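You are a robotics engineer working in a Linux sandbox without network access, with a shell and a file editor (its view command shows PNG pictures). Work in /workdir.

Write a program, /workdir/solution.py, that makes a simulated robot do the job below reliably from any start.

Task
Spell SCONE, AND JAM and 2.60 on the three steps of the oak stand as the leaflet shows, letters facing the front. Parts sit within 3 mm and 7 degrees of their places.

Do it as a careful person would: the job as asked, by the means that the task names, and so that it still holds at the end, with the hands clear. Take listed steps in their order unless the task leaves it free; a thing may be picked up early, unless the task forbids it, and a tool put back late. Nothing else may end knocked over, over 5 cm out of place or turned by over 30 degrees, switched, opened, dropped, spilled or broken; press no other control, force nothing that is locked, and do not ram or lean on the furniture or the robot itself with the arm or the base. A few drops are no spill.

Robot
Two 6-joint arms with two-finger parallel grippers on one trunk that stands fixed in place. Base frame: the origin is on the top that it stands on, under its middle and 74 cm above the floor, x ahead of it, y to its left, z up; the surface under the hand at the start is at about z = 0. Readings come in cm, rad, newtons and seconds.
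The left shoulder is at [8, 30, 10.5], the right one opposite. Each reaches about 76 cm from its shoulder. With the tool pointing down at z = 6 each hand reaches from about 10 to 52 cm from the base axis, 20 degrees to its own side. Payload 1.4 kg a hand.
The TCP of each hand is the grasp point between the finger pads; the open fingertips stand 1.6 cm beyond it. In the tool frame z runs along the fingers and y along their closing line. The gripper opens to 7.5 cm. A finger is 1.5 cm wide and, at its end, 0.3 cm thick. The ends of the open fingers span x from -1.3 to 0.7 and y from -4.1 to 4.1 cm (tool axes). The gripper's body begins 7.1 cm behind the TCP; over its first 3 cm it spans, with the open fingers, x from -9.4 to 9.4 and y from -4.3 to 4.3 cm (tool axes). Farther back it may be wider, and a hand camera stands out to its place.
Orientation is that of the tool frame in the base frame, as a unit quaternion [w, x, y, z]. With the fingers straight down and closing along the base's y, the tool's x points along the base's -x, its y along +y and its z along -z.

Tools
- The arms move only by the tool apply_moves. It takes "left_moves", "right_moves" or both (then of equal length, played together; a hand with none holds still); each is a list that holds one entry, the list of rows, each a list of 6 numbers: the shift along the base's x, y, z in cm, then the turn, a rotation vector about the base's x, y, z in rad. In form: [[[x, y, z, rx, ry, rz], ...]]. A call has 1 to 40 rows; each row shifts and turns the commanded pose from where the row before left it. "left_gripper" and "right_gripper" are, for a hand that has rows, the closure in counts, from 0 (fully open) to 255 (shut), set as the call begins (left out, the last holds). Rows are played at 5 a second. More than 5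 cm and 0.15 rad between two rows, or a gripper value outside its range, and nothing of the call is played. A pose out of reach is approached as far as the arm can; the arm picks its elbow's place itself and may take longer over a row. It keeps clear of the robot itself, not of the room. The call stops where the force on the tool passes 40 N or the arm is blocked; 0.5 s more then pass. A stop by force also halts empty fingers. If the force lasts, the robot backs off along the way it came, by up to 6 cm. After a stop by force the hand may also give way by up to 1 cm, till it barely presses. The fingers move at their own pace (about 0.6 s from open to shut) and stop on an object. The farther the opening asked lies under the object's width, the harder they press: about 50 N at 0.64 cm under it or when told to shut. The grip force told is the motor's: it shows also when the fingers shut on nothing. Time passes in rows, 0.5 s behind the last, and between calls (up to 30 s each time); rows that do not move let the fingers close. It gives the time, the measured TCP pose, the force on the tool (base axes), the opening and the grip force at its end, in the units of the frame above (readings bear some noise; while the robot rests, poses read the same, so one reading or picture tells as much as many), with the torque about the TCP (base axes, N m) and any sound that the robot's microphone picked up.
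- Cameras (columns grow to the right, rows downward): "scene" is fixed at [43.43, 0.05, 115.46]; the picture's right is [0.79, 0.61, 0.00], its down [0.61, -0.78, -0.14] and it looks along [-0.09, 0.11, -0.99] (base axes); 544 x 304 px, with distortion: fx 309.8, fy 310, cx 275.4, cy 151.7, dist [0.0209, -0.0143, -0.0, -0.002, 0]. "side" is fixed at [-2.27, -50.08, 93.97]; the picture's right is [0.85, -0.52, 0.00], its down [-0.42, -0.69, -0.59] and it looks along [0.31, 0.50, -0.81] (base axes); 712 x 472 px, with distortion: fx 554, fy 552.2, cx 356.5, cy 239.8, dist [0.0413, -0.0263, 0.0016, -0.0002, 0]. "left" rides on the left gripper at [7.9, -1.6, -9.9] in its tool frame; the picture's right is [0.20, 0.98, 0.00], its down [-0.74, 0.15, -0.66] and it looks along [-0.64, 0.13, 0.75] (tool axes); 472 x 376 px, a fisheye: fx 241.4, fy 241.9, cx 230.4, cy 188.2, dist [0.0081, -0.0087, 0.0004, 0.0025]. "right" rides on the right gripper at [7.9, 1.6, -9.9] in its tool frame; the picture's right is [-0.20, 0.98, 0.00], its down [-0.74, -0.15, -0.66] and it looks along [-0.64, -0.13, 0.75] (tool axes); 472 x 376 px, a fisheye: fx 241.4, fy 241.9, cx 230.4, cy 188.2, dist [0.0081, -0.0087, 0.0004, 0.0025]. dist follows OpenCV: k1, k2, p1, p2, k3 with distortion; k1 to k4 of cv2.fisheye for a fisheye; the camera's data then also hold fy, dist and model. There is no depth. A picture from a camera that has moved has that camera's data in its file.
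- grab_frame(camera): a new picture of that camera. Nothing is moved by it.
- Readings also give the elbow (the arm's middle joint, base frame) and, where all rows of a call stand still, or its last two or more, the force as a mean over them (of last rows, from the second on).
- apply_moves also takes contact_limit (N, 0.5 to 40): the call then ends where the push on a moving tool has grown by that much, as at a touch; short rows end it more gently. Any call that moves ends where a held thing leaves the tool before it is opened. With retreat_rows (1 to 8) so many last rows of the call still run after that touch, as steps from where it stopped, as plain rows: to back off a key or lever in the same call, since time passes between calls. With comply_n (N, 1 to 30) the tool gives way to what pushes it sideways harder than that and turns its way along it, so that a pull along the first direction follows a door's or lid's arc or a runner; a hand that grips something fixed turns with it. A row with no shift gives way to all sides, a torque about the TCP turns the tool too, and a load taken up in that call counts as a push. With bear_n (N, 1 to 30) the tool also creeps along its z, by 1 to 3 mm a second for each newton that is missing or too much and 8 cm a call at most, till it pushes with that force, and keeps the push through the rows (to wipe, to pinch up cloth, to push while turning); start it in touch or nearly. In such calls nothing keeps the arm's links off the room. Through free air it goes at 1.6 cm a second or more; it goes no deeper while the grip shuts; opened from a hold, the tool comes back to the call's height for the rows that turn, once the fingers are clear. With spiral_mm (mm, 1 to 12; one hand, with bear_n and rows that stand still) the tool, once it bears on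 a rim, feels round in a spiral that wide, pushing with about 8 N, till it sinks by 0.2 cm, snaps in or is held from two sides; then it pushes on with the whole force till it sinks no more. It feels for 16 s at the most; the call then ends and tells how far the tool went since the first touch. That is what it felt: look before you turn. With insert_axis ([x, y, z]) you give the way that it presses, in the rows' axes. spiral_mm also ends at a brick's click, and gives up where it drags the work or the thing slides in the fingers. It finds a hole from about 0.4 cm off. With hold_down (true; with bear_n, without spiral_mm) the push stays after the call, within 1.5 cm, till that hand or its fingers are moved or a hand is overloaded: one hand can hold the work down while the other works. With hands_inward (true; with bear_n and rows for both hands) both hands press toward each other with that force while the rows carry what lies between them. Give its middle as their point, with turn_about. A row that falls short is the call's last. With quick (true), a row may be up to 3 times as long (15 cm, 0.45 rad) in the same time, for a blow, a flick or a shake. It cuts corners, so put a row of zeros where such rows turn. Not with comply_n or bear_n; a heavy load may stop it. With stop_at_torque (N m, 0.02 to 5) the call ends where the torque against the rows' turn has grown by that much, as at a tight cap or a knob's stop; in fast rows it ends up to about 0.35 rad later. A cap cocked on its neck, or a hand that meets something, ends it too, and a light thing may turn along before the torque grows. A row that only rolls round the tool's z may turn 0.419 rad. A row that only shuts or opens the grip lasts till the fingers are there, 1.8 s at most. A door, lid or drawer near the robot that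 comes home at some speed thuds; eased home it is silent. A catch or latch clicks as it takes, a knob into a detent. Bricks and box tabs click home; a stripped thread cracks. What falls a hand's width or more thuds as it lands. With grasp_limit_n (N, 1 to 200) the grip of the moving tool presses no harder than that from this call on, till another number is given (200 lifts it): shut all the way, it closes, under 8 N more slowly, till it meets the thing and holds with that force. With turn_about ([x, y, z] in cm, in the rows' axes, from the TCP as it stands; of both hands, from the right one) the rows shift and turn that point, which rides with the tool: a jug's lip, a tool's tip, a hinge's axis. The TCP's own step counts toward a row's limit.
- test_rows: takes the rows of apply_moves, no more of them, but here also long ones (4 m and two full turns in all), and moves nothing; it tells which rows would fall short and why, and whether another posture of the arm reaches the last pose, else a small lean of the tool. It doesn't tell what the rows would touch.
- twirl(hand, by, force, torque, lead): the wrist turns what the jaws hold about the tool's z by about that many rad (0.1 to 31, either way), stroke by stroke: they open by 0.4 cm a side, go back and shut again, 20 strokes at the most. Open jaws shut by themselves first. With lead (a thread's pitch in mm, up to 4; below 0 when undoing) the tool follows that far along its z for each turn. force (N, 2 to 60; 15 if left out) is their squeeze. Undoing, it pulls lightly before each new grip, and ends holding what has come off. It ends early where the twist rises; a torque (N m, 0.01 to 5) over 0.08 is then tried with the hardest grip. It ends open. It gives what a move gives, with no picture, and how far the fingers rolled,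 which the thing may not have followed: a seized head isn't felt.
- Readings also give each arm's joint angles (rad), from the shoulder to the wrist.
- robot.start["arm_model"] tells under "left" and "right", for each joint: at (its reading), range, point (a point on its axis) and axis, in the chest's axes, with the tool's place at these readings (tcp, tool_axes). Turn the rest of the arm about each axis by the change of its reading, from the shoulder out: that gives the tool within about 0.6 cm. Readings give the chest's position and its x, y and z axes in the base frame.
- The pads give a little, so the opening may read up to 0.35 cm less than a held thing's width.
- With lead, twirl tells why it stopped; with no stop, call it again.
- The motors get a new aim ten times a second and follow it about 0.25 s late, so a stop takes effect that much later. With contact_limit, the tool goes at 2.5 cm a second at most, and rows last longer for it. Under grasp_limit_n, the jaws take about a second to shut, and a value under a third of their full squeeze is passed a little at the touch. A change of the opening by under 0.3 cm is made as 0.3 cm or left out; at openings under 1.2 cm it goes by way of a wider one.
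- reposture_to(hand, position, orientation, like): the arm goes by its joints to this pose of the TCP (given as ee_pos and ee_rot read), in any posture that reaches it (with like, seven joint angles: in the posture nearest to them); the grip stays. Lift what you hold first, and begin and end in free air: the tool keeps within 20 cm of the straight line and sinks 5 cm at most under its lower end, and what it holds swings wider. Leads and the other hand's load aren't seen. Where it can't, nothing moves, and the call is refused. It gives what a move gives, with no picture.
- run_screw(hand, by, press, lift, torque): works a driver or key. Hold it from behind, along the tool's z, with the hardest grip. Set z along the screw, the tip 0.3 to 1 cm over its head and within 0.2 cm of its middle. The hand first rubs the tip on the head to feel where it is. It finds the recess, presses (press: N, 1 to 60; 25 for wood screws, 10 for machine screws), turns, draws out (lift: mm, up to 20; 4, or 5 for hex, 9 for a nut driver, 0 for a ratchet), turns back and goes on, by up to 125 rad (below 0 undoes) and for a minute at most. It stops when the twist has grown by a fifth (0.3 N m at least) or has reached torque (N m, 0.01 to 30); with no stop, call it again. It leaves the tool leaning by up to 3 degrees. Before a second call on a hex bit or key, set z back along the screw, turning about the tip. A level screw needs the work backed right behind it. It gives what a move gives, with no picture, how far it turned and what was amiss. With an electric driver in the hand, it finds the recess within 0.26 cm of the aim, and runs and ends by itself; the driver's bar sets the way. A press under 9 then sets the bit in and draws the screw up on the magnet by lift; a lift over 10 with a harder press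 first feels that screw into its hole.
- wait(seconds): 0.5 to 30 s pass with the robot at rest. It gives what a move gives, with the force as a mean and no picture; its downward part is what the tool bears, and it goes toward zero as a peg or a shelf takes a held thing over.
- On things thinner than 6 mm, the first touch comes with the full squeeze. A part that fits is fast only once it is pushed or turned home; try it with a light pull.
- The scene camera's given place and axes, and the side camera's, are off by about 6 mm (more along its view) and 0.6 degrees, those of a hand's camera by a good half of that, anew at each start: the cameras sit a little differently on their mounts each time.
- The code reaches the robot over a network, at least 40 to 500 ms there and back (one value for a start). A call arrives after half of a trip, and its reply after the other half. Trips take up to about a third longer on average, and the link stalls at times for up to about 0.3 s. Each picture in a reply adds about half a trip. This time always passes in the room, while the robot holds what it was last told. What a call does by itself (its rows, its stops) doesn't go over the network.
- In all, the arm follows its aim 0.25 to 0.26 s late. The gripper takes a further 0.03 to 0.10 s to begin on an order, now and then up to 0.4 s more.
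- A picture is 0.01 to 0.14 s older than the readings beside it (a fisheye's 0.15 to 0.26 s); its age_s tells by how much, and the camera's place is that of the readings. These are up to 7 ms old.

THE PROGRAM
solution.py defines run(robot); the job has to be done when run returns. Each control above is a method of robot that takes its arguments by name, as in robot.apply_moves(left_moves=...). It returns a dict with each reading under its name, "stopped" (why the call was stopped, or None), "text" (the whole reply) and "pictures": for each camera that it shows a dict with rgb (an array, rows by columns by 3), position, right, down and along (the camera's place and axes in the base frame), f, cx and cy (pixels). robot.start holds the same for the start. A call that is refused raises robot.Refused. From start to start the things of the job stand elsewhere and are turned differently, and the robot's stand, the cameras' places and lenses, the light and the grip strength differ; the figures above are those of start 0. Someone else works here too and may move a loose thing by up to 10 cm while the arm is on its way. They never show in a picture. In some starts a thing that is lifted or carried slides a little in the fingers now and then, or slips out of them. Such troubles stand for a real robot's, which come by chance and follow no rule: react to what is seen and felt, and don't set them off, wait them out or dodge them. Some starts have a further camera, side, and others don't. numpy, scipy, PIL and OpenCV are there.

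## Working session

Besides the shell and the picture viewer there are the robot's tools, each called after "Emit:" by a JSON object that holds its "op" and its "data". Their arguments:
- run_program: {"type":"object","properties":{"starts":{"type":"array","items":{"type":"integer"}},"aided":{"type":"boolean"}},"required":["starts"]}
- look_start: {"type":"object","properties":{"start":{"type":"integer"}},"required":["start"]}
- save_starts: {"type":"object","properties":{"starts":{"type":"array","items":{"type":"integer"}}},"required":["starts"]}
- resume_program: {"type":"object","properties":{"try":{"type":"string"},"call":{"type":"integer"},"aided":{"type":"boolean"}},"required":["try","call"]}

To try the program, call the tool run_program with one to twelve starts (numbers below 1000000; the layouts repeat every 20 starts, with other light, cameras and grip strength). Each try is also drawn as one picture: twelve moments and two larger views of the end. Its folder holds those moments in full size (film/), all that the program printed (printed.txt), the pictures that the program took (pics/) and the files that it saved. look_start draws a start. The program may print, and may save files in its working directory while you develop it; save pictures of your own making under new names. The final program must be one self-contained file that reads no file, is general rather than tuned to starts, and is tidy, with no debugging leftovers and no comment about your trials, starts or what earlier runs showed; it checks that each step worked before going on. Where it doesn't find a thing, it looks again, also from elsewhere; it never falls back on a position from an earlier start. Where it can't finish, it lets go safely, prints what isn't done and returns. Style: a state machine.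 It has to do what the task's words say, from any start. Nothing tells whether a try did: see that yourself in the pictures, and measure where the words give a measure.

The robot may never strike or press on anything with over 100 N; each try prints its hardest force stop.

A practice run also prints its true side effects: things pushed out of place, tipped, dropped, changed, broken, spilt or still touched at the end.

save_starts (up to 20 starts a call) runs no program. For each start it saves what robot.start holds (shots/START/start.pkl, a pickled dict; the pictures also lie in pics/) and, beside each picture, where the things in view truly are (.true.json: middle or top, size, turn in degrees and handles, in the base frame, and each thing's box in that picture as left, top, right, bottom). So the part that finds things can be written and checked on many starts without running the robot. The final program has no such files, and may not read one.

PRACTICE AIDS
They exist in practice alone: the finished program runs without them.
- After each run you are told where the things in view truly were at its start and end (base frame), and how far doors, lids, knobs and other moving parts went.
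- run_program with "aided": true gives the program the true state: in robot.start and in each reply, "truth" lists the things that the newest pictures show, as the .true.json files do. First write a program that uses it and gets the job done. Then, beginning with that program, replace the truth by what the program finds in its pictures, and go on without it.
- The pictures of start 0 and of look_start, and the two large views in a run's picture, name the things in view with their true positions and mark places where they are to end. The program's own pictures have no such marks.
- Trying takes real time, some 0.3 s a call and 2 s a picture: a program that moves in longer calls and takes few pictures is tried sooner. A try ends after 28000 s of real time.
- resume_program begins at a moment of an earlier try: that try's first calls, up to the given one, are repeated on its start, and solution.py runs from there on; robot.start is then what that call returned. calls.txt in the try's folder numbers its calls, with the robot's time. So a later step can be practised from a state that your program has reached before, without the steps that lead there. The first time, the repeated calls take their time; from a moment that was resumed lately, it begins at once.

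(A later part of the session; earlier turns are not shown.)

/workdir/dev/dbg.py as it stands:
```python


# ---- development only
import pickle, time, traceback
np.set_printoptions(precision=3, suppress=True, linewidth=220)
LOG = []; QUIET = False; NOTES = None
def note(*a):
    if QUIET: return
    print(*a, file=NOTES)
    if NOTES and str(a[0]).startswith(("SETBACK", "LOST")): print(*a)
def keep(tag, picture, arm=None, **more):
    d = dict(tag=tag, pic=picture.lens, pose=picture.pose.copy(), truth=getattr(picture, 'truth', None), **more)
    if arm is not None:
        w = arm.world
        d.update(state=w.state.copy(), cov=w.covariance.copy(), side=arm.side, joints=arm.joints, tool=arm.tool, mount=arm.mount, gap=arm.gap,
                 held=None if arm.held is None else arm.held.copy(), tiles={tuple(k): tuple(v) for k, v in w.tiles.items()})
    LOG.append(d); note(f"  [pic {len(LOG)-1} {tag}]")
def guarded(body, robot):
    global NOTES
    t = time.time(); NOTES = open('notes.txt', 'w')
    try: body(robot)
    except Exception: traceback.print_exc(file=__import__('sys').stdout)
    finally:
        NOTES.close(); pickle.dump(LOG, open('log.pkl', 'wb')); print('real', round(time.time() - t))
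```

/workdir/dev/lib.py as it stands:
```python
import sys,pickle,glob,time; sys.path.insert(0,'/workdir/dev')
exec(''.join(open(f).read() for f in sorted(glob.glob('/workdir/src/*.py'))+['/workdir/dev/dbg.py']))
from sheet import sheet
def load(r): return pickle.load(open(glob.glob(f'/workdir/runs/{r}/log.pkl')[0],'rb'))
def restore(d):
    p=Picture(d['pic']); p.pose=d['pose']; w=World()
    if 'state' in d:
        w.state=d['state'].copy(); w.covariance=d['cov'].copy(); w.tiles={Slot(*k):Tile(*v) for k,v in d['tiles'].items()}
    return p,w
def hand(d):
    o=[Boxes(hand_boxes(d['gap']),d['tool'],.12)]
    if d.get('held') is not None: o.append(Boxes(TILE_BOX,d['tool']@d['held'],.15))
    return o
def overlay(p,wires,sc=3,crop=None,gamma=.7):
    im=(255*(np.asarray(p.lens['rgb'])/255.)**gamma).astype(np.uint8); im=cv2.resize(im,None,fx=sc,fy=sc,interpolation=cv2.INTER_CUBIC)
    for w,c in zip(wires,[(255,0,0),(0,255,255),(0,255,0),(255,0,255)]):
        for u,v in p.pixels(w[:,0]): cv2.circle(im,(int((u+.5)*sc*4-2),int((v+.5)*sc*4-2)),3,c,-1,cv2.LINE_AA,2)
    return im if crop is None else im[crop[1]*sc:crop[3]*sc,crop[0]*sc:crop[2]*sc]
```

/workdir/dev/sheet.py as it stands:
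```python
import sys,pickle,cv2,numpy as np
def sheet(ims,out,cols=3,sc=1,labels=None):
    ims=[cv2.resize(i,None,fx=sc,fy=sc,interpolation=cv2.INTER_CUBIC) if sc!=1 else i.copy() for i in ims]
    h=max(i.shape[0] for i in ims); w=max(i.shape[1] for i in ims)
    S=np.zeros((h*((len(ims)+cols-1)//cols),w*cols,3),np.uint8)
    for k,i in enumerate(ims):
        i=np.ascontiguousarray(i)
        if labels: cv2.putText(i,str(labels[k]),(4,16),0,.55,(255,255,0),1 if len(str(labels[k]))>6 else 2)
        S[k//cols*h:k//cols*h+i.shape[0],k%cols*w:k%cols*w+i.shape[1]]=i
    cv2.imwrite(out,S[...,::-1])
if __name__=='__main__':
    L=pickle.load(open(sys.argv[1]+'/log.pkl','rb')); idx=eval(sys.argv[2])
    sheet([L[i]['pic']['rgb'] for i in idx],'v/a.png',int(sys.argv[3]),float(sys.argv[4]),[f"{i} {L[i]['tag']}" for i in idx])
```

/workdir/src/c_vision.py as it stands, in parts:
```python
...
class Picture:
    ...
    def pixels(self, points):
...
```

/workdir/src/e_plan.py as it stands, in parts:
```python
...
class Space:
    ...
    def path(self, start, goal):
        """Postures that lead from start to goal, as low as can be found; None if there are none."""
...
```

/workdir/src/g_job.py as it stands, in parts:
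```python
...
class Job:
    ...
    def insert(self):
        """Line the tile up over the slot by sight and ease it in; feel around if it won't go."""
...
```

Emit:
{"op": "run_program", "data": {"starts": [40,41,46,52], "aided": true}}

```text
start 40: the program ran to its end; ended at 523 s after 237 calls; force stops 0; side effects: none; picture: runs/013_start40/film.png
truly, at the start (base frame, cm): oak letter stand middle [34.6, -4.0, 10.8], turned -171.0 degrees; letter a tile middle [45.2, 36.1, 3.8], turned -90.0 degrees; letter a tile middle [45.2, 29.9, 3.8], turned -90.0 degrees; letter c tile middle [45.2, 23.7, 3.8], turned -90.0 degrees; letter d tile middle [36.7, 36.1, 3.8], turned -90.0 degrees; letter e tile middle [36.7, 29.9, 3.8], turned -90.0 degrees; letter j tile middle [36.7, 23.7, 3.8], turned -90.0 degrees; letter m tile middle [28.2, 36.1, 3.8], turned -90.0 degrees; letter n tile middle [28.2, 29.9, 3.8], turned -90.0 degrees; letter n tile middle [28.2, 23.7, 3.8], turned -90.0 degrees; letter o tile middle [45.1, -21.9, 3.8], turned -90.0 degrees; letter s tile middle [45.1, -34.3, 3.8], turned -90.0 degrees; figure nought tile middle [36.6, -28.1, 3.8], turned -90.0 degrees; figure two tile middle [36.6, -34.3, 3.8], turned -90.0 degrees; figure six tile middle [28.1, -34.3, 3.8], turned -90.0 degrees; letter r tile middle [45.1, -28.1, 3.8], turned -90.0 degrees
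truly, at the end (base frame, cm): oak letter stand middle [34.6, -4.0, 10.8], turned -171.0 degrees; letter a tile middle [45.2, 36.1, 3.8], turned -90.0 degrees; letter a tile middle [39.8, 18.1, 1.8], turned 162.0 degrees; letter c tile middle [42.7, 17.0, 1.4], turned -19.0 degrees; letter d tile middle [39.5, 27.3, 2.2], turned -89.0 degrees; letter e tile middle [27.9, -9.8, 12.6], turned -171.0 degrees; letter j tile middle [31.9, 0.7, 6.4], turned -161.0 degrees; letter m tile middle [33.1, 17.7, 3.8], turned -131.0 degrees; letter n tile middle [36.6, 9.1, 2.6], turned -1.0 degrees; letter n tile middle [28.2, 23.7, 3.8], turned -90.0 degrees; letter o tile middle [42.0, -25.5, 1.4], turned -4.0 degrees; letter s tile middle [46.3, -2.1, 7.8], turned -78.0 degrees; figure nought tile middle [30.8, 6.4, 2.8], turned 167.0 degrees; figure two tile middle [40.8, -17.5, 1.4], turned 156.0 degrees; figure six tile middle [39.3, -25.9, 2.4], turned -163.0 degrees; letter tile board middle [36.7, 0.9, 1.1], turned -90.0 degrees
LOST letter s tile [44. -5. 21.] [46.3, -2.1, 7.8] -78.0 90 [7.4, 8.3]
LOST letter c tile [46. 15. 10.] [42.5, 17.0, 1.4] -18.0 90 [1.0, 1.9]
SETBACK the hand was stopped on its way: stopped in row 5 (right hand): the held thing left the tool; the commanded pose is now the measured one
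SETBACK the hand was stopped on its way: stopped in row 19 (right hand): the arm was blocked (upper arm on something outside); the commanded pose is now the measured one
SETBACK the hand was stopped: stopped in row 7 (left hand): the held thing left the tool; the commanded pose is now the measured one
LOST letter n tile [41.  5. 14.] [28.2, 23.7, 3.8] -90.0 0 [1.0, 6.6]
LOST letter d tile [43. 20. 11.] [39.5, 27.3, 2.2] -89.0 72 [0.9, 3.4]
LOST letter j tile [30. -3. 13.] [31.9, 0.8, 6.4] -161.0 0 [3.6, 9.2]
LOST letter a tile [35.  5. 14.] [39.8, 18.1, 1.8] 162.0 90 [0.9, 2.7]
LOST letter m tile [32. 10. 12.] [33.0, 17.7, 3.8] -131.0 0 [1.0, 6.6]
LOST figure two tile [ 44. -18.  23.] [40.8, -17.5, 1.4] 156.0 90 [1.0, 1.9]
LOST figure six tile [ 47. -27.  16.] [39.3, -25.9, 2.4] -163.0 88 [1.8, 3.1]
LOST figure nought tile [30.  4. 10.] [30.8, 6.4, 2.8] 167.0 66 [0.9, 4.6]
real 626

start 41: the program ran to its end; ended at 409 s after 183 calls; force stops 0; side effects: special a is still touched; picture: runs/013_start41/film.png
truly, at the start (base frame, cm): oak letter stand middle [34.0, 0.0, 10.8], turned -90.0 degrees; letter a tile middle [45.0, 35.2, 3.8], turned -90.0 degrees; letter a tile middle [45.0, 29.0, 3.8], turned -90.0 degrees; letter c tile middle [45.0, 22.8, 3.8], turned -90.0 degrees; letter d tile middle [36.5, 35.2, 3.8], turned -90.0 degrees; letter e tile middle [36.5, 29.0, 3.8], turned -90.0 degrees; letter j tile middle [36.5, 22.8, 3.8], turned -90.0 degrees; letter m tile middle [28.0, 35.2, 3.8], turned -90.0 degrees; letter n tile middle [28.0, 29.0, 3.8], turned -90.0 degrees; letter n tile middle [28.0, 22.8, 3.8], turned -90.0 degrees; letter o tile middle [45.0, -22.8, 3.8], turned -90.0 degrees; letter s tile middle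 [45.0, -35.2, 3.8], turned -90.0 degrees; figure nought tile middle [36.5, -29.0, 3.8], turned -90.0 degrees; figure two tile middle [36.5, -35.2, 3.8], turned -90.0 degrees; figure six tile middle [28.0, -35.2, 3.8], turned -90.0 degrees; letter r tile middle [45.0, -29.0, 3.8], turned -90.0 degrees
truly, at the end (base frame, cm): oak letter stand middle [34.0, 0.0, 10.8], turned -90.0 degrees; letter a tile middle [38.9, 34.7, 2.0], turned -180.0 degrees; letter a tile middle [47.2, 28.6, 7.8], turned -91.0 degrees; letter c tile middle [31.8, 5.7, 7.8], turned 58.0 degrees; letter d tile middle [41.3, 29.2, 2.1], turned -90.0 degrees; letter e tile middle [35.6, -1.3, 9.0], turned -3.0 degrees; letter j tile middle [33.4, 18.7, 3.8], turned -94.0 degrees; letter m tile middle [28.0, 35.2, 3.8], turned -90.0 degrees; letter n tile middle [38.7, -3.8, 12.6], turned -90.0 degrees; letter n tile middle [29.9, 16.7, 3.8], turned -92.0 degrees; letter o tile middle [35.7, -18.3, 2.6], turned -80.0 degrees; letter s tile middle [38.7, 7.5, 12.6], turned -90.0 degrees; figure nought tile middle [36.5, -29.0, 3.8], turned -90.0 degrees; figure two tile middle [36.5, -35.2, 3.8], turned -90.0 degrees; figure six tile middle [28.0, -35.2, 3.8], turned -90.0 degrees; letter stand leaflet middle [63.8, 27.5, 13.3], turned -88.0 degrees
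LOST letter c tile [36.  6. 17.] [31.8, 5.7, 7.8] 58.0 90 [7.4, 8.3]
LOST letter o tile [ 39. -10.  17.] [35.7, -18.3, 2.6] -81.0 90 [1.0, 4.2]
LOST letter e tile [37. -9. 17.] [35.6, -1.3, 9.0] -2.0 90 [7.4, 10.6]
LOST letter a tile [38. 27. 11.] [45.0, 29.0, 3.8] -90.0 0 [1.0, 6.6]
LOST letter n tile [32. 14. 13.] [29.9, 16.7, 3.8] -92.0 0 [1.0, 6.6]
LOST letter d tile [37. 26. 11.] [41.3, 29.2, 2.1] -90.0 77 [1.0, 3.1]
LOST letter j tile [34. 16. 12.] [33.4, 18.7, 3.8] -94.0 0 [1.0, 6.6]
Traceback (most recent call last):
  File "solution.py", line 1296, in guarded
    try: body(robot)
         ~~~~^^^^^^^
  File "solution.py", line 1322, in experiment
    space = arm.space(); steps = space.path(arm.joints, arm.eased(space.standoff(job.hand_at(FREE), world.seat(*target))))
                                                        ~~~~~~~~~^^^^^^^^^^^^^^^^^^^^^^^^^^^^^^^^^^^^^^^^^^^^^^^^^^^^^^^^
  File "solution.py", line 991, in eased
    raise Setback("a pose is out of reach")
<run_path>.Setback: a pose is out of reach
real 479

start 46: the program ran to its end; ended at 606 s after 252 calls; force stops 1, the hardest at 53 N; side effects: none; picture: runs/013_start46/film.png
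truly, at the start (base frame, cm): oak letter stand middle [34.0, -2.0, 10.8], turned -54.0 degrees; letter a tile middle [45.0, 35.2, 3.8], turned -90.0 degrees; letter a tile middle [45.0, 29.0, 3.8], turned -90.0 degrees; letter c tile middle [45.0, 22.8, 3.8], turned -90.0 degrees; letter d tile middle [36.5, 35.2, 3.8], turned -90.0 degrees; letter e tile middle [36.5, 29.0, 3.8], turned -90.0 degrees; letter j tile middle [36.5, 22.8, 3.8], turned -90.0 degrees; letter m tile middle [28.0, 35.2, 3.8], turned -90.0 degrees; letter n tile middle [28.0, 29.0, 3.8], turned -90.0 degrees; letter n tile middle [28.0, 22.8, 3.8], turned -90.0 degrees; letter o tile middle [45.0, -22.8, 3.8], turned -90.0 degrees; letter s tile middle [45.0, -35.2, 3.8], turned -90.0 degrees; figure nought tile middle [36.5, -29.0, 3.8], turned -90.0 degrees; figure two tile middle [36.5, -35.2, 3.8], turned -90.0 degrees; figure six tile middle [28.0, -35.2, 3.8], turned -90.0 degrees; letter r tile middle [45.0, -29.0, 3.8], turned -90.0 degrees
truly, at the end (base frame, cm): oak letter stand middle [34.0, -2.0, 10.8], turned -54.0 degrees; letter a tile middle [30.8, 30.7, 2.0], turned -163.0 degrees; letter a tile middle [48.5, 17.2, 2.6], turned -175.0 degrees; letter c tile middle [35.6, 3.8, 12.6], turned -54.0 degrees; letter d tile middle [15.3, 18.4, 0.4], turned -162.0 degrees; letter e tile middle [42.3, -5.5, 12.6], turned -55.0 degrees; letter j tile middle [30.5, -5.9, 4.0], turned -141.0 degrees; letter m tile middle [24.3, 20.1, 1.4], turned 163.0 degrees; letter n tile middle [28.5, 0.9, 7.8], turned -53.0 degrees; letter n tile middle [28.0, 22.8, 3.8], turned -90.0 degrees; letter o tile middle [24.8, 0.7, 5.0], turned -54.0 degrees; letter s tile middle [33.4,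 6.9, 12.6], turned -55.0 degrees; figure nought tile middle [34.0, -27.6, 3.8], turned -88.0 degrees; figure two tile middle [31.4, -20.9, 1.4], turned -2.0 degrees; figure six tile middle [26.7, -10.2, 2.6], turned -53.0 degrees; figure five tile middle [28.0, -29.0, 3.8], turned -90.0 degrees
LOST letter o tile [22.  5.  9.] [24.9, 0.8, 5.0] -54.0 0 [2.2, 7.8]
LOST letter n tile [31.  1. 18.] [28.0, 22.8, 3.8] -90.0 0 [1.0, 6.6]
LOST letter a tile [30. 25. 14.] [45.0, 29.0, 3.8] -90.0 0 [1.0, 6.6]
SETBACK the hand was stopped: stopped in row 13 (left hand): the force on the tool passed its limit at 53 N (the readings are from after the stop); the commanded pose is now the measured one
LOST letter d tile [27.  4. 14.] [15.3, 18.4, 0.4] -162.0 90 [0.0, 0.9]
LOST letter j tile [32.  6. 20.] [30.8, -5.7, 4.0] -144.0 90 [3.6, 4.5]
LOST letter a tile [48.  7. 22.] [48.5, 17.2, 2.6] -1.0 90 [1.0, 4.2]
LOST letter m tile [22. 24. 10.] [24.3, 20.1, 1.4] 163.0 90 [1.0, 1.9]
LOST figure two tile [ 31. -11.   9.] [31.4, -20.9, 1.4] -2.0 90 [1.0, 1.9]
LOST figure six tile [29. -4.  9.] [26.8, -10.2, 2.6] -53.0 119 [0.9, 4.4]
LOST figure nought tile [ 34. -23.   9.] [34.0, -27.6, 3.8] -88.0 0 [1.0, 6.6]
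real 762

start 52: the program ran to its end; ended at 676 s after 274 calls; force stops 1, the hardest at 44 N; side effects: none; picture: runs/013_start52/film.png
truly, at the start (base frame, cm): oak letter stand middle [32.9, 1.4, 10.8], turned -81.0 degrees; letter a tile middle [45.0, 36.0, 3.8], turned -90.0 degrees; letter a tile middle [45.0, 29.8, 3.8], turned -90.0 degrees; letter c tile middle [45.0, 23.6, 3.8], turned -90.0 degrees; letter d tile middle [36.5, 36.0, 3.8], turned -90.0 degrees; letter e tile middle [36.5, 29.8, 3.8], turned -90.0 degrees; letter j tile middle [36.5, 23.6, 3.8], turned -90.0 degrees; letter m tile middle [28.0, 36.0, 3.8], turned -90.0 degrees; letter n tile middle [28.0, 29.8, 3.8], turned -90.0 degrees; letter n tile middle [28.0, 23.6, 3.8], turned -90.0 degrees; letter o tile middle [45.0, -22.0, 3.8], turned -90.0 degrees; letter s tile middle [44.9, -34.4, 3.8], turned -90.0 degrees; figure nought tile middle [36.5, -28.2, 3.8], turned -90.0 degrees; figure two tile middle [36.4, -34.4, 3.8], turned -90.0 degrees; figure six tile middle [27.9, -34.4, 3.8], turned -90.0 degrees; letter r tile middle [45.0, -28.2, 3.8], turned -90.0 degrees
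truly, at the end (base frame, cm): oak letter stand middle [32.9, 1.4, 10.8], turned -81.0 degrees; letter a tile middle [26.2, 5.9, 4.0], turned 7.0 degrees; letter a tile middle [33.2, -17.9, 2.6], turned -10.0 degrees; letter c tile middle [36.9, 5.9, 12.6], turned -81.0 degrees; letter d tile middle [31.8, 5.0, 8.8], turned -81.0 degrees; letter e tile middle [34.1, 29.1, 2.2], turned -94.0 degrees; letter j tile middle [33.0, -2.4, 8.8], turned -81.0 degrees; letter m tile middle [34.3, -9.9, 8.8], turned -81.0 degrees; letter n tile middle [38.2, -1.6, 12.6], turned -81.0 degrees; letter n tile middle [24.4, 18.7, 1.4], turned -61.0 degrees; letter o tile middle [37.5, 2.2, 12.6], turned -81.0 degrees; letter s tile middle [54.4, -29.0, 0.4], turned -92.0 degrees; figure nought tile middle [27.9, -3.3, 5.0], turned -81.0 degrees; figure two tile middle [16.7, 0.2, 0.4], turned -29.0 degrees; figure six tile middle [30.9, -15.4, 3.8], turned -76.0 degrees; letter tile board middle [36.5, 0.8, 1.1], turned -90.0 degrees
LOST letter s tile [ 46. -23.  13.] [54.4, -29.0, 0.4] -92.0 90 [0.0, 0.9]
LOST letter e tile [36. 27. 13.] [34.1, 29.0, 2.2] -94.0 107 [0.9, 3.5]
LOST letter a tile [30. 13. 13.] [45.0, 29.8, 3.8] -90.0 0 [1.0, 6.6]
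LOST letter n tile [28. 18. 12.] [24.4, 18.7, 1.4] -61.0 90 [1.0, 1.9]
LOST letter a tile [35. -9. 14.] [33.2, -17.9, 2.6] -21.0 90 [1.0, 4.2]
SETBACK the hand was stopped: stopped in row 11 (right hand): the force on the tool passed its limit at 44 N (the readings are from after the stop); the commanded pose is now the measured one
LOST figure two tile [27.  5.  7.] [16.7, 0.2, 0.4] -29.0 90 [0.0, 0.9]
LOST figure six tile [ 31. -11.  11.] [30.9, -15.4, 3.8] -76.0 0 [1.0, 6.6]
real 883
```

```bash
cd /workdir; export OMP_NUM_THREADS=1 OPENBLAS_NUM_THREADS=1; grep -n -B8 -A6 "upper arm" runs/013_start40/notes.txt | cut -c1-220 | head -30; grep -n -B6 "left the tool" runs/013_start40/notes.txt | cut -c1-200|tail -9; python3 - <<'E'
import sys; sys.path.insert(0,'dev')
from lib import *
ims=[];lab=[]
for r in ('013_start40','013_start41','013_start46','013_start52'):
    L=load(r)
    for i,d in enumerate(L):
        if d['tag']=='drop' and d['view']==3 and d['true']:
            p,w=restore(d); u,v=p.pixels(np.array(d['true']['centre'])).astype(int); u=np.clip(u,75,390); v=np.clip(v,75,300)
            ims.append(overlay(p,[],1,(u-75,v-75,u+75,v+75),.9)); lab.append(f"{r[-2:]} {i} {d['name'][7:10]}")
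sheet(ims,'v/a.png',9,1.4,lab)
E
```

```text
135-   held [-0.    -0.    -0.     0.011 -0.    -0.019]
136-  > 9 rows t=129.7 gap=0.78 F=[-0.5 -0.3  0. ]   [ 44.078 -23.493  10.022]
137-   lean 0.08726646259971647
138-   path 282
139-  > 32 rows t=134.7 gap=0.0 F=[-1.4 -0.1 -1.3]  stopped in row 5 (right hand): the held thing left the tool; the commanded pose is now the measured one [ 44.086 -22.889  13.048]
140-SETBACK the hand was stopped on its way: stopped in row 5 (right hand): the held thing left the tool; the commanded pose is now the measured one
141-===== N cost 2.08 side -1 grip [50] ('board', -22.8, -8.5, np.float64(1.0)) False -> ('stand', 3.8, 4.7, 8.799999999999999) False
142-   path 354
143:  > 32 rows t=146.2 gap=2.31 F=[-2.5 -3.5 -2.7] {'right_gripper': 176} stopped in row 19 (right hand): the arm was blocked (upper arm on something outside); the commanded pose is now the measured one [46.226  4.3   1
144:SETBACK the hand was stopped on its way: stopped in row 19 (right hand): the arm was blocked (upper arm on something outside); the commanded pose is now the measured one
145-   eased 0.095
146-  > 8 rows t=148.5 gap=2.31 F=[-1.1 -1.4 -0.1]   [46.214  4.327 23.173]
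147-===== E cost 2.36 side 1 grip [50] ('board', -29.0, 0.0, np.float64(1.0)) False -> ('stand', 7.6, 4.7, 8.799999999999999) False
148-   path 0
149-  > 26 rows t=154.7 gap=2.31 F=[-0.1 -0.7  0.6]   [ 19.077 -52.612  21.715]
150-   path 0
--
187-  > 11 rows t=189.6 gap=2.28 F=[ 0.2 -0.4 -0.4]   [46.062 34.217  5.953]
188-   off [-0.002  0.005 -0.006  0.063 -0.065 -0.091]
189-  > 3 rows t=191.1 gap=0.78 F=[ 1.  -0.8  1.9] {'left_gripper': 255}  [46.033 34.228  5.923]
190-   board n=272 share=0.58 blur=4.3 [ 0.002  0.002  0.001 -0.079 -0.053  0.002]
191-  [pic 32 board]
192-   held [ 0.     0.005 -0.    -0.09   0.    -0.018]
193:  > 9 rows t=193.3 gap=0.0 F=[-0.5 -0.7 -0.6]  stopped in row 7 (left hand): the held thing left the tool; the commanded pose is now the measured one [46.159 34.175  9.405]
194:SETBACK the hand was stopped: stopped in row 7 (left hand): the held thing left the tool; the commanded pose is now the measured one
```

View /workdir/v/a.png

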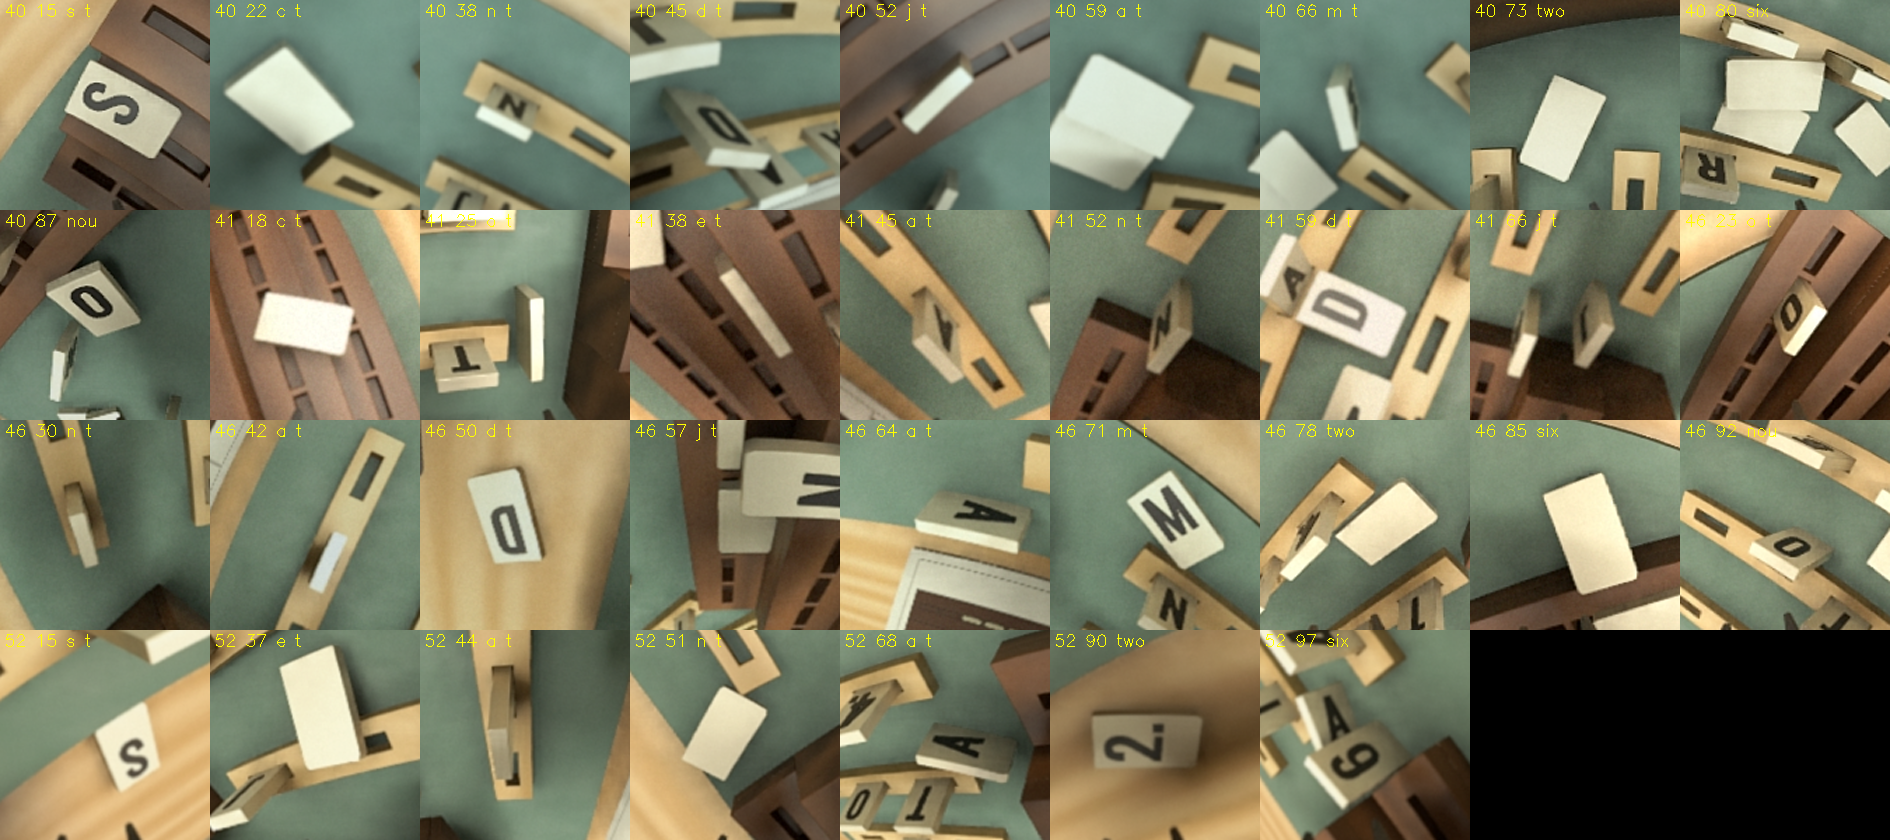

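```bash
cd /workdir && wc -l src/*.py dev/*.py && cat src/a_geometry.py src/b_shapes.py
```

```text
   142 src/a_geometry.py
   180 src/b_shapes.py
   178 src/c_vision.py
    45 src/c_wglyphs.py
   107 src/d_world.py
   246 src/e_plan.py
   181 src/f_arm.py
   196 src/g_job.py
    47 dev/ba.py
    62 dev/base.py
    10 dev/c1.py
    14 dev/c2.py
    24 dev/dbg.py
    16 dev/e1.py
    21 dev/e2.py
    27 dev/e3.py
     3 dev/ed.py
    28 dev/ex.py
    16 dev/fake.py
    45 dev/feas.py
    24 dev/g1.py
    16 dev/g2.py
    37 dev/g3.py
    29 dev/g4.py
    45 dev/g5.py
    26 dev/kin.py
    18 dev/lib.py
    26 dev/mkfont.py
    12 dev/ov.py
    13 dev/sheet.py
     7 dev/show.py
    11 dev/t_coarse.py
    13 dev/t_col.py
    16 dev/t_col2.py
    12 dev/t_path.py
    12 dev/t_read.py
    14 dev/t_route.py
    21 dev/tba.py
    11 dev/truth.py
   128 dev/vis0.py
    53 dev/x_drop.py
    23 dev/x_survey.py
    10 dev/zoom.py
  2165 total
"""Spell SCONE / AND JAM / 2.60 on the oak letter stand.

The stand, the tile board and the tiles are found by fitting wire models of them to the edges in
the pictures. Every look through a hand's camera also calibrates that arm. A tile is taken by its
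faces, carried along a planned path, lined up over its slot by sight and eased in. A tile that no
arm can bring over in one go changes hands in a spare slot. `Job` is the state machine.

Lengths are in cm and angles in rad; a pose is a 4 x 4 matrix.
"""
import base64
import itertools
import zlib
from collections import namedtuple

import cv2
import numpy as np
from scipy.optimize import linear_sum_assignment
from scipy.spatial.transform import Rotation

DEGREE = np.pi / 180
RANDOM = np.random.default_rng(0)


# ---------------------------------------------------------------------------------------- poses

def shift(x=0.0, y=0.0, z=0.0):
    pose = np.eye(4)
    pose[:3, 3] = x, y, z
    return pose


def twist(vector):
    """The pose (or poses) of a rotation vector followed by a shift."""
    vector = np.asarray(vector, float)
    pose = np.zeros(vector.shape[:-1] + (4, 4))
    pose[..., :3, :3] = Rotation.from_rotvec(vector[..., :3]).as_matrix()
    pose[..., :3, 3] = vector[..., 3:]
    pose[..., 3, 3] = 1
    return pose


def untwist(pose):
    return np.r_[Rotation.from_matrix(pose[:3, :3]).as_rotvec(), pose[:3, 3]]


def turn(axis, angle):
    """The turn (or turns) about the x, y or z axis."""
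    return twist(np.multiply.outer(angle, np.eye(6)["xyz".index(axis)]))


def planar(x, y, yaw, z=0.0):
    return shift(x, y, z) @ turn("z", yaw)


def heading(pose):
    return np.arctan2(pose[1, 0], pose[0, 0])


def inverse(pose):
    return np.linalg.inv(pose)


def apply(pose, points):
    return np.asarray(points, float) @ np.swapaxes(pose[..., :3, :3], -1, -2) + (
        pose[:3, 3] if pose.ndim == 2 else pose[:, None, :3, 3])


def step_between(start, end):
    """The row of apply_moves that leads from one pose to the other."""
    return np.r_[end[:3, 3] - start[:3, 3], untwist(end @ inverse(start))[:3]]


def row_size(row):
    return max(np.linalg.norm(row[:3]), 28 * np.linalg.norm(row[3:]))


def unit(vectors):
    return vectors / (np.linalg.norm(vectors, axis=-1, keepdims=True) + 1e-12)


def slopes(function, x, step=1e-4):
    """A function's value at x and its Jacobian."""
    value = function(x)
    return value, np.stack([(function(x + step * e) - value) / step for e in np.eye(len(x))], -1)


# ----------------------------------------------------------------------------------- kinematics

SIDES = (1, -1)     # left, right
UPPER_ARM, FOREARM, WRIST, FOREARM_BEND = 26.4, 25.23, 7.4, 1.8109
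WRIST_TO_TCP = np.array([4.4, 0.0, 16.63])
JOINT_MIN = np.array([-2.58, -1.536, 0.4, -1.536, 0.035, -2.059])
JOINT_MAX = np.array([3.02, 2.059, 3.054, 1.536, 3.107, 2.059])
JOINT_LEVER = np.array([50.0, 45.0, 40.0, 28.0, 21.0, 13.0])
DOWN = np.diag([-1.0, 1.0, -1.0, 1.0])


def arm_foot(side):
    return np.array([6.0, 30.0 * side, 10.5])


def forward(side, joints):
    """The tool's pose, and the places of shoulder, elbow and both wrist joints."""
    q = np.moveaxis(np.asarray(joints, float), -1, 0)
    swing, bend, pitch = -side * q[0], FOREARM_BEND - q[1] - q[2], q[1] + q[2] + q[3] - np.pi
    out = np.cumsum([2.0 + 0 * swing, UPPER_ARM * np.sin(q[1]), FOREARM * np.cos(bend),
                     -WRIST * np.sin(pitch)], 0)
    up = np.cumsum([0 * swing, UPPER_ARM * np.cos(q[1]), FOREARM * np.sin(bend),
                    -WRIST * np.cos(pitch)], 0)
    chain = np.stack([out * np.cos(swing), out * np.sin(swing), up], -1) + arm_foot(side)
    tool = (turn("z", swing) @ turn("y", pitch) @ turn("x", side * (q[4] - np.pi / 2))
            @ turn("z", side * q[5]) @ DOWN)
    tool[..., :3, 3] = chain[3] + tool[..., :3, :3] @ WRIST_TO_TCP
    return tool, chain


def backward(side, tool):
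    """The joint angles of a tool pose (or poses); the elbow is straight where it is too far."""
    wrist = tool[..., :3, 3] - tool[..., :3, :3] @ WRIST_TO_TCP - arm_foot(side)
    swing = np.arctan2(wrist[..., 1], wrist[..., 0])
    m = turn("z", -swing) @ tool @ DOWN
    pitch = np.arctan2(m[..., 0, 2], m[..., 2, 2])
    out = np.hypot(wrist[..., 0], wrist[..., 1]) - 2.0 + WRIST * np.sin(pitch)
    up = wrist[..., 2] + WRIST * np.cos(pitch)
    reach, rise = np.hypot(out, up), np.arctan2(up, out)
    upper, lower = (np.arccos(np.clip((a * a + reach * reach - b * b) / (2 * a * reach), -1, 1))
                    for a, b in ((UPPER_ARM, FOREARM), (FOREARM, UPPER_ARM)))
    shoulder = np.pi / 2 - rise - upper
    elbow = FOREARM_BEND - shoulder - rise + lower
    return np.stack([-side * swing, shoulder, elbow, pitch + np.pi - shoulder - elbow,
                     np.pi / 2 - side * np.arcsin(np.clip(m[..., 1, 2], -1, 1)),
                     side * np.arctan2(m[..., 1, 0], m[..., 1, 1])], -1)


def joint_room(joints):
    """How far the nearest joint is from its stop."""
    return np.minimum(joints - JOINT_MIN, JOINT_MAX - joints).min(-1)


def span(joints, others):
    """Roughly how far the hand travels between two postures."""
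    return np.linalg.norm((joints - others) * JOINT_LEVER, axis=-1)
# --------------------------------------------------------------------------------------- shapes

class Boxes:
    """Solid boxes, each given by two corners, that lie square in one frame."""

    def __init__(self, corners, frame=np.eye(4), grow=0.0):
        corners = np.array(corners, float).reshape(-1, 2, 3)
        self.low, self.high = corners.min(1) - grow, corners.max(1) + grow
        self.into_frame = inverse(frame)

    def distance(self, points, horizon=8.0):
        """Each point's distance from the boxes (below zero inside), exact up to the horizon."""
        points = apply(self.into_frame, points)
        result = np.full(len(points), horizon)
        near = ((points > self.low.min(0) - horizon) & (points < self.high.max(0) + horizon)).all(1)
        gaps = np.maximum(self.low - points[near, None], points[near, None] - self.high)
        result[near] = (np.linalg.norm(np.maximum(gaps, 0), axis=2)
                        + np.minimum(gaps.max(2), 0)).min(1)
        return result

    def hide(self, points, eye, skin=0.03):
        """Which of the points the boxes hide from the eye."""
        points = apply(self.into_frame, points)[:, None]
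        way = apply(self.into_frame, eye) - points + 1e-9
        first, second = (self.low + skin - points) / way, (self.high - skin - points) / way
        enter, leave = np.minimum(first, second).max(2), np.maximum(first, second).min(2)
        return ((enter < leave) & (leave > 0) & (enter < 1)).any(1)


def in_sight(points, eye, solids):
    hidden = np.zeros(len(points), bool)
    for solid in solids:
        hidden[~hidden] = solid.hide(points[~hidden], eye)
    return ~hidden


# A wire model is an array of edge samples; each holds a point, the edge's direction and, where
# it is known, the direction of the edge's darker side.

def line(start, end, spacing=0.8, dark=(0, 0, 0), trim=0.15):
    start, way = np.array(start, float), np.subtract(end, start).astype(float)
    length = np.linalg.norm(way) - 2 * trim
    count = max(1, round(length / spacing))
    along = trim + length * (np.arange(count) + 0.5) / count
    return np.array([[start + a * unit(way), unit(way), dark] for a in along])


def box_wire(low, high, spacing=(0.8, 0.8, 0.8)):
    corners = itertools.product(*zip(low, high))
    return np.vstack([line(a, b, np.dot(spacing, np.not_equal(a, b)))
                      for a, b in itertools.combinations(corners, 2) if np.not_equal(a, b).sum() == 1])


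def moved(wire, pose):
    wire = wire @ pose[:3, :3].T
    wire[:, 0] += pose[:3, 3]
    return wire


# A tile's frame lies in the middle of its foot: x along the line of text, y to its back, z up.
TILE_WIDTH, TILE_THICKNESS, TILE_HEIGHT = 3.2, 0.84, 5.6
TILE_BOX = np.array([[-TILE_WIDTH / 2, -TILE_THICKNESS / 2, 0],
                     [TILE_WIDTH / 2, TILE_THICKNESS / 2, TILE_HEIGHT]])
TILE_WIRE = box_wire(*TILE_BOX, (0.5, 0.3, 0.5))
FINE_TILE_WIRE = box_wire(*TILE_BOX, (0.3, 0.05, 0.25))
FINE_TILE_WIRE[FINE_TILE_WIRE[:, 0, 2] == 0, 0] *= (0.92, 0.88, 1)      # its foot tapers
TILE_POINTS = np.array(list(itertools.product(*TILE_BOX.T[:2], np.linspace(0, TILE_HEIGHT, 5))))

# The frames of stand and board lie in the middle of their feet, with the same axes as a tile's.
SLOT_LENGTH, SLOT_WIDTH, SLOT_PITCH = 3.35, 0.92, 3.8
SLOT_DEPTH = {"stand": 1.4, "board": 1.17}
STAND_HALF, STAND_BACK = 14.5, 8.3
STEPS = [(-8.3, 2.6), (-3.1, 6.4), (2.1, 10.2), (7.3, 19.6)]    # front and top; last: back board
STAND_BOXES = [[(-STAND_HALF, y, 0), (STAND_HALF, STAND_BACK, z)] for y, z in STEPS]
MAT = np.array([42.0, 15.0, 1.0])
RACKS = [(x, y) for x in (-29.0, 29.0) for y in (8.5, 0.0, -8.5)]
RACK_TOP = MAT[2] + SLOT_DEPTH["board"]
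RACK_BOXES = [[(x - 9.5, y - 1.3, MAT[2]), (x + 9.5, y + 1.3, RACK_TOP)] for x, y in RACKS]
FOOT_HEIGHT = {"board": 0.0, "stand": MAT[2]}

Slot = namedtuple("Slot", "owner x y z")    # the middle of its floor, in the owner's frame
STEP_SLOTS = [[Slot("stand", k * SLOT_PITCH, y + 2.6, z - SLOT_DEPTH["stand"])
               for k in range(-3, 4)] for y, z in STEPS[:3]]
RACK_SLOTS = [Slot("board", x + k * 6.2, y, MAT[2]) for x, y in RACKS for k in (-1, 0, 1)]

# The leaflet's lines in its order, from the top step down; the tile "2" bears the point as well.
LINES = [" SCONE ", "AND JAM", "  260  "]
GOALS = {slot: glyph for text, slots in zip(LINES, STEP_SLOTS[::-1])
         for glyph, slot in zip(text, slots) if glyph != " "}


def mouth_wire(slot):
    x, y, z = slot.x, slot.y, slot.z + SLOT_DEPTH[slot.owner]
    a, b = SLOT_LENGTH / 2, SLOT_WIDTH / 2
    lines = [line((x - a, y + s * b, z), (x + a, y + s * b, z), 0.8, (0, -s, 0)) for s in (-1, 1)]
    return np.vstack(lines + [line((x + s * a, y - b, z), (x + s * a, y + b, z), 0.25, (-s, 0, 0), 0.2)
                              for s in (-1, 1)])


def stand_wire():
    lines = [mouth_wire(slot) for slot in itertools.chain(*STEP_SLOTS)]
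    outline, level = [], 0.0
    for y, z in STEPS:
        outline += [(y, level), (y, z)]
        level = z
    outline += [(STAND_BACK, level), (STAND_BACK, 0.0)]
    for before, corner in zip(np.roll(outline, 1, 0), outline):
        lines.append(line((-STAND_HALF, *corner), (STAND_HALF, *corner), 1.2))
        lines += [line((x, *before), (x, *corner)) for x in (-STAND_HALF, STAND_HALF)]
    sign = [(x, STEPS[3][0], z) for x, z in
            [(-13.5, 15.12), (13.5, 15.12), (13.5, 19.15), (-13.5, 19.15)]]
    return np.vstack(lines + [line(a, b, 1.0) for a, b in zip(np.roll(sign, 1, 0), sign)])


def board_wire():
    x, y, z = MAT
    rim = [line((2 - x, s * y, z), (x - 2, s * y, z), 1.5) for s in (-1, 1)]
    rim += [line((s * x, 2 - y, z), (s * x, y - 2, z), 1.5) for s in (-1, 1)]
    return np.vstack(rim + [box_wire(*box) for box in RACK_BOXES])


WIRES = {"stand": stand_wire(), "board": board_wire()}
SOLIDS = {"stand": STAND_BOXES, "board": [*RACK_BOXES, [(-MAT[0], -MAT[1], 0), MAT]]}

# A finger in tool axes: at each z, the x of its slanting back edge and its thickness.
FINGER = np.array([(1.55, -0.42, 0.28), (0.5, -1.38, 0.48), (-1.1, -2.54, 0.76),
                   (-2.0, -3.19, 1.12), (-3.5, -4.3, 1.75), (-4.9, -9.4, 2.34), (-6.3, -9.4, 2.34)])
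FINGER_FRONT, FULL_GAP = 0.6, 7.5
PAD = np.array([0.0, 0.0, 1.1])     # the middle of the fingertips' pads


def finger_sections(spacing):
    zs = np.arange(FINGER[0, 0], FINGER[-1, 0], -spacing)
    return zip(zs, *(np.interp(-zs, -FINGER[:, 0], FINGER[:, k]) for k in (1, 2)))


def finger_wire(gap):
    lines = []
    for s in (-1, 1):
        outer = [(FINGER_FRONT, s * (gap / 2 + t), z) for z, _, t in FINGER[:6]]
        back = [(x, s * gap / 2, z) for z, x, _ in FINGER[:5]]
        lines += [line(a, b, 0.25, (0, -s, 0), 0.05) for a, b in itertools.pairwise(outer)]
        lines += [line(a, b, 0.35, (1, 0, 0), 0.05) for a, b in itertools.pairwise(back)]
        tip = [(FINGER_FRONT, s * (gap / 2 + t), FINGER[0, 0]) for t in (-0.03, 0.12)]
        lines.append(line(*tip, 0.04, (0, 0, -1), 0.0))
    return np.vstack(lines)


def hand_boxes(gap):
    """What the hand hides from its own camera."""
    boxes = [[(back, s * gap / 2, z), (FINGER_FRONT, s * (gap / 2 + thickness), z + 0.7)]
             for z, back, thickness in list(finger_sections(0.7))[1:] for s in (-1, 1)]
    return boxes + [[(-9.4, -4.3 - gap / 3, -14.0), (0.8, 4.3 + gap / 3, -6.1)]]


def hand_points(side, gap):
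    """Points on the skin of the fingers, the gripper, its motor and its camera, in tool axes."""
    points = []
    for z, back, thickness in finger_sections(0.45):
        for s in (-1, 1):
            points += [(x, s * (gap / 2 + thickness), z)
                       for x in np.linspace(back, FINGER_FRONT, 2 + int(-back / 2.5))]
            points += [(x, s * gap / 2, z) for x in (back, FINGER_FRONT) if z > -2]
    points += [(x, y * half, z) for half, z in ((3.7, -6.3), (4.3, -7.1), (4.3, -8.6))
               for x in np.linspace(-9.4, 0.8, 5) for y in np.linspace(-1, 1, 7)]
    points += [(-4.4 + 3.3 * np.cos(a), 3.3 * np.sin(a), z)
               for z in (-10.5, -13.0) for a in np.arange(8) * np.pi / 4]
    camera = [(7.3, -10.9), (8.7, -9.5), (10.1, -10.9), (8.7, -12.3), (5.0, -11.0), (2.5, -11.3)]
    return np.array(points + [(x, y - 1.8 * side, z) for x, z in camera for y in (-1.1, 0, 1.1)])


def arm_boxes(side, joints):
    tool, chain = forward(side, joints)
    nodes = [arm_foot(side) * (1, 1, 0), *chain, apply(tool, (0, 0, -9)), apply(tool, (0, 0, -4))]
    return [(p - 5.5, p + 5.5) for a, b in itertools.pairwise(nodes) for p in np.linspace(a, b, 4)]


ROBOT_FEET = [[(-30, -5, 0), (4.5, 5, 80)], *([(2, y - 11, 0), (10, y + 11, 1)] for y in (-30, 30))]
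# The leaflet leans somewhere in this box behind the board's left half.
LEAFLET_BOX, LEAFLET_ON_BOARD = [(-62, 0, -12), (8, 25, 42)], shift(y=16.0) @ turn("x", -25 * DEGREE)
```

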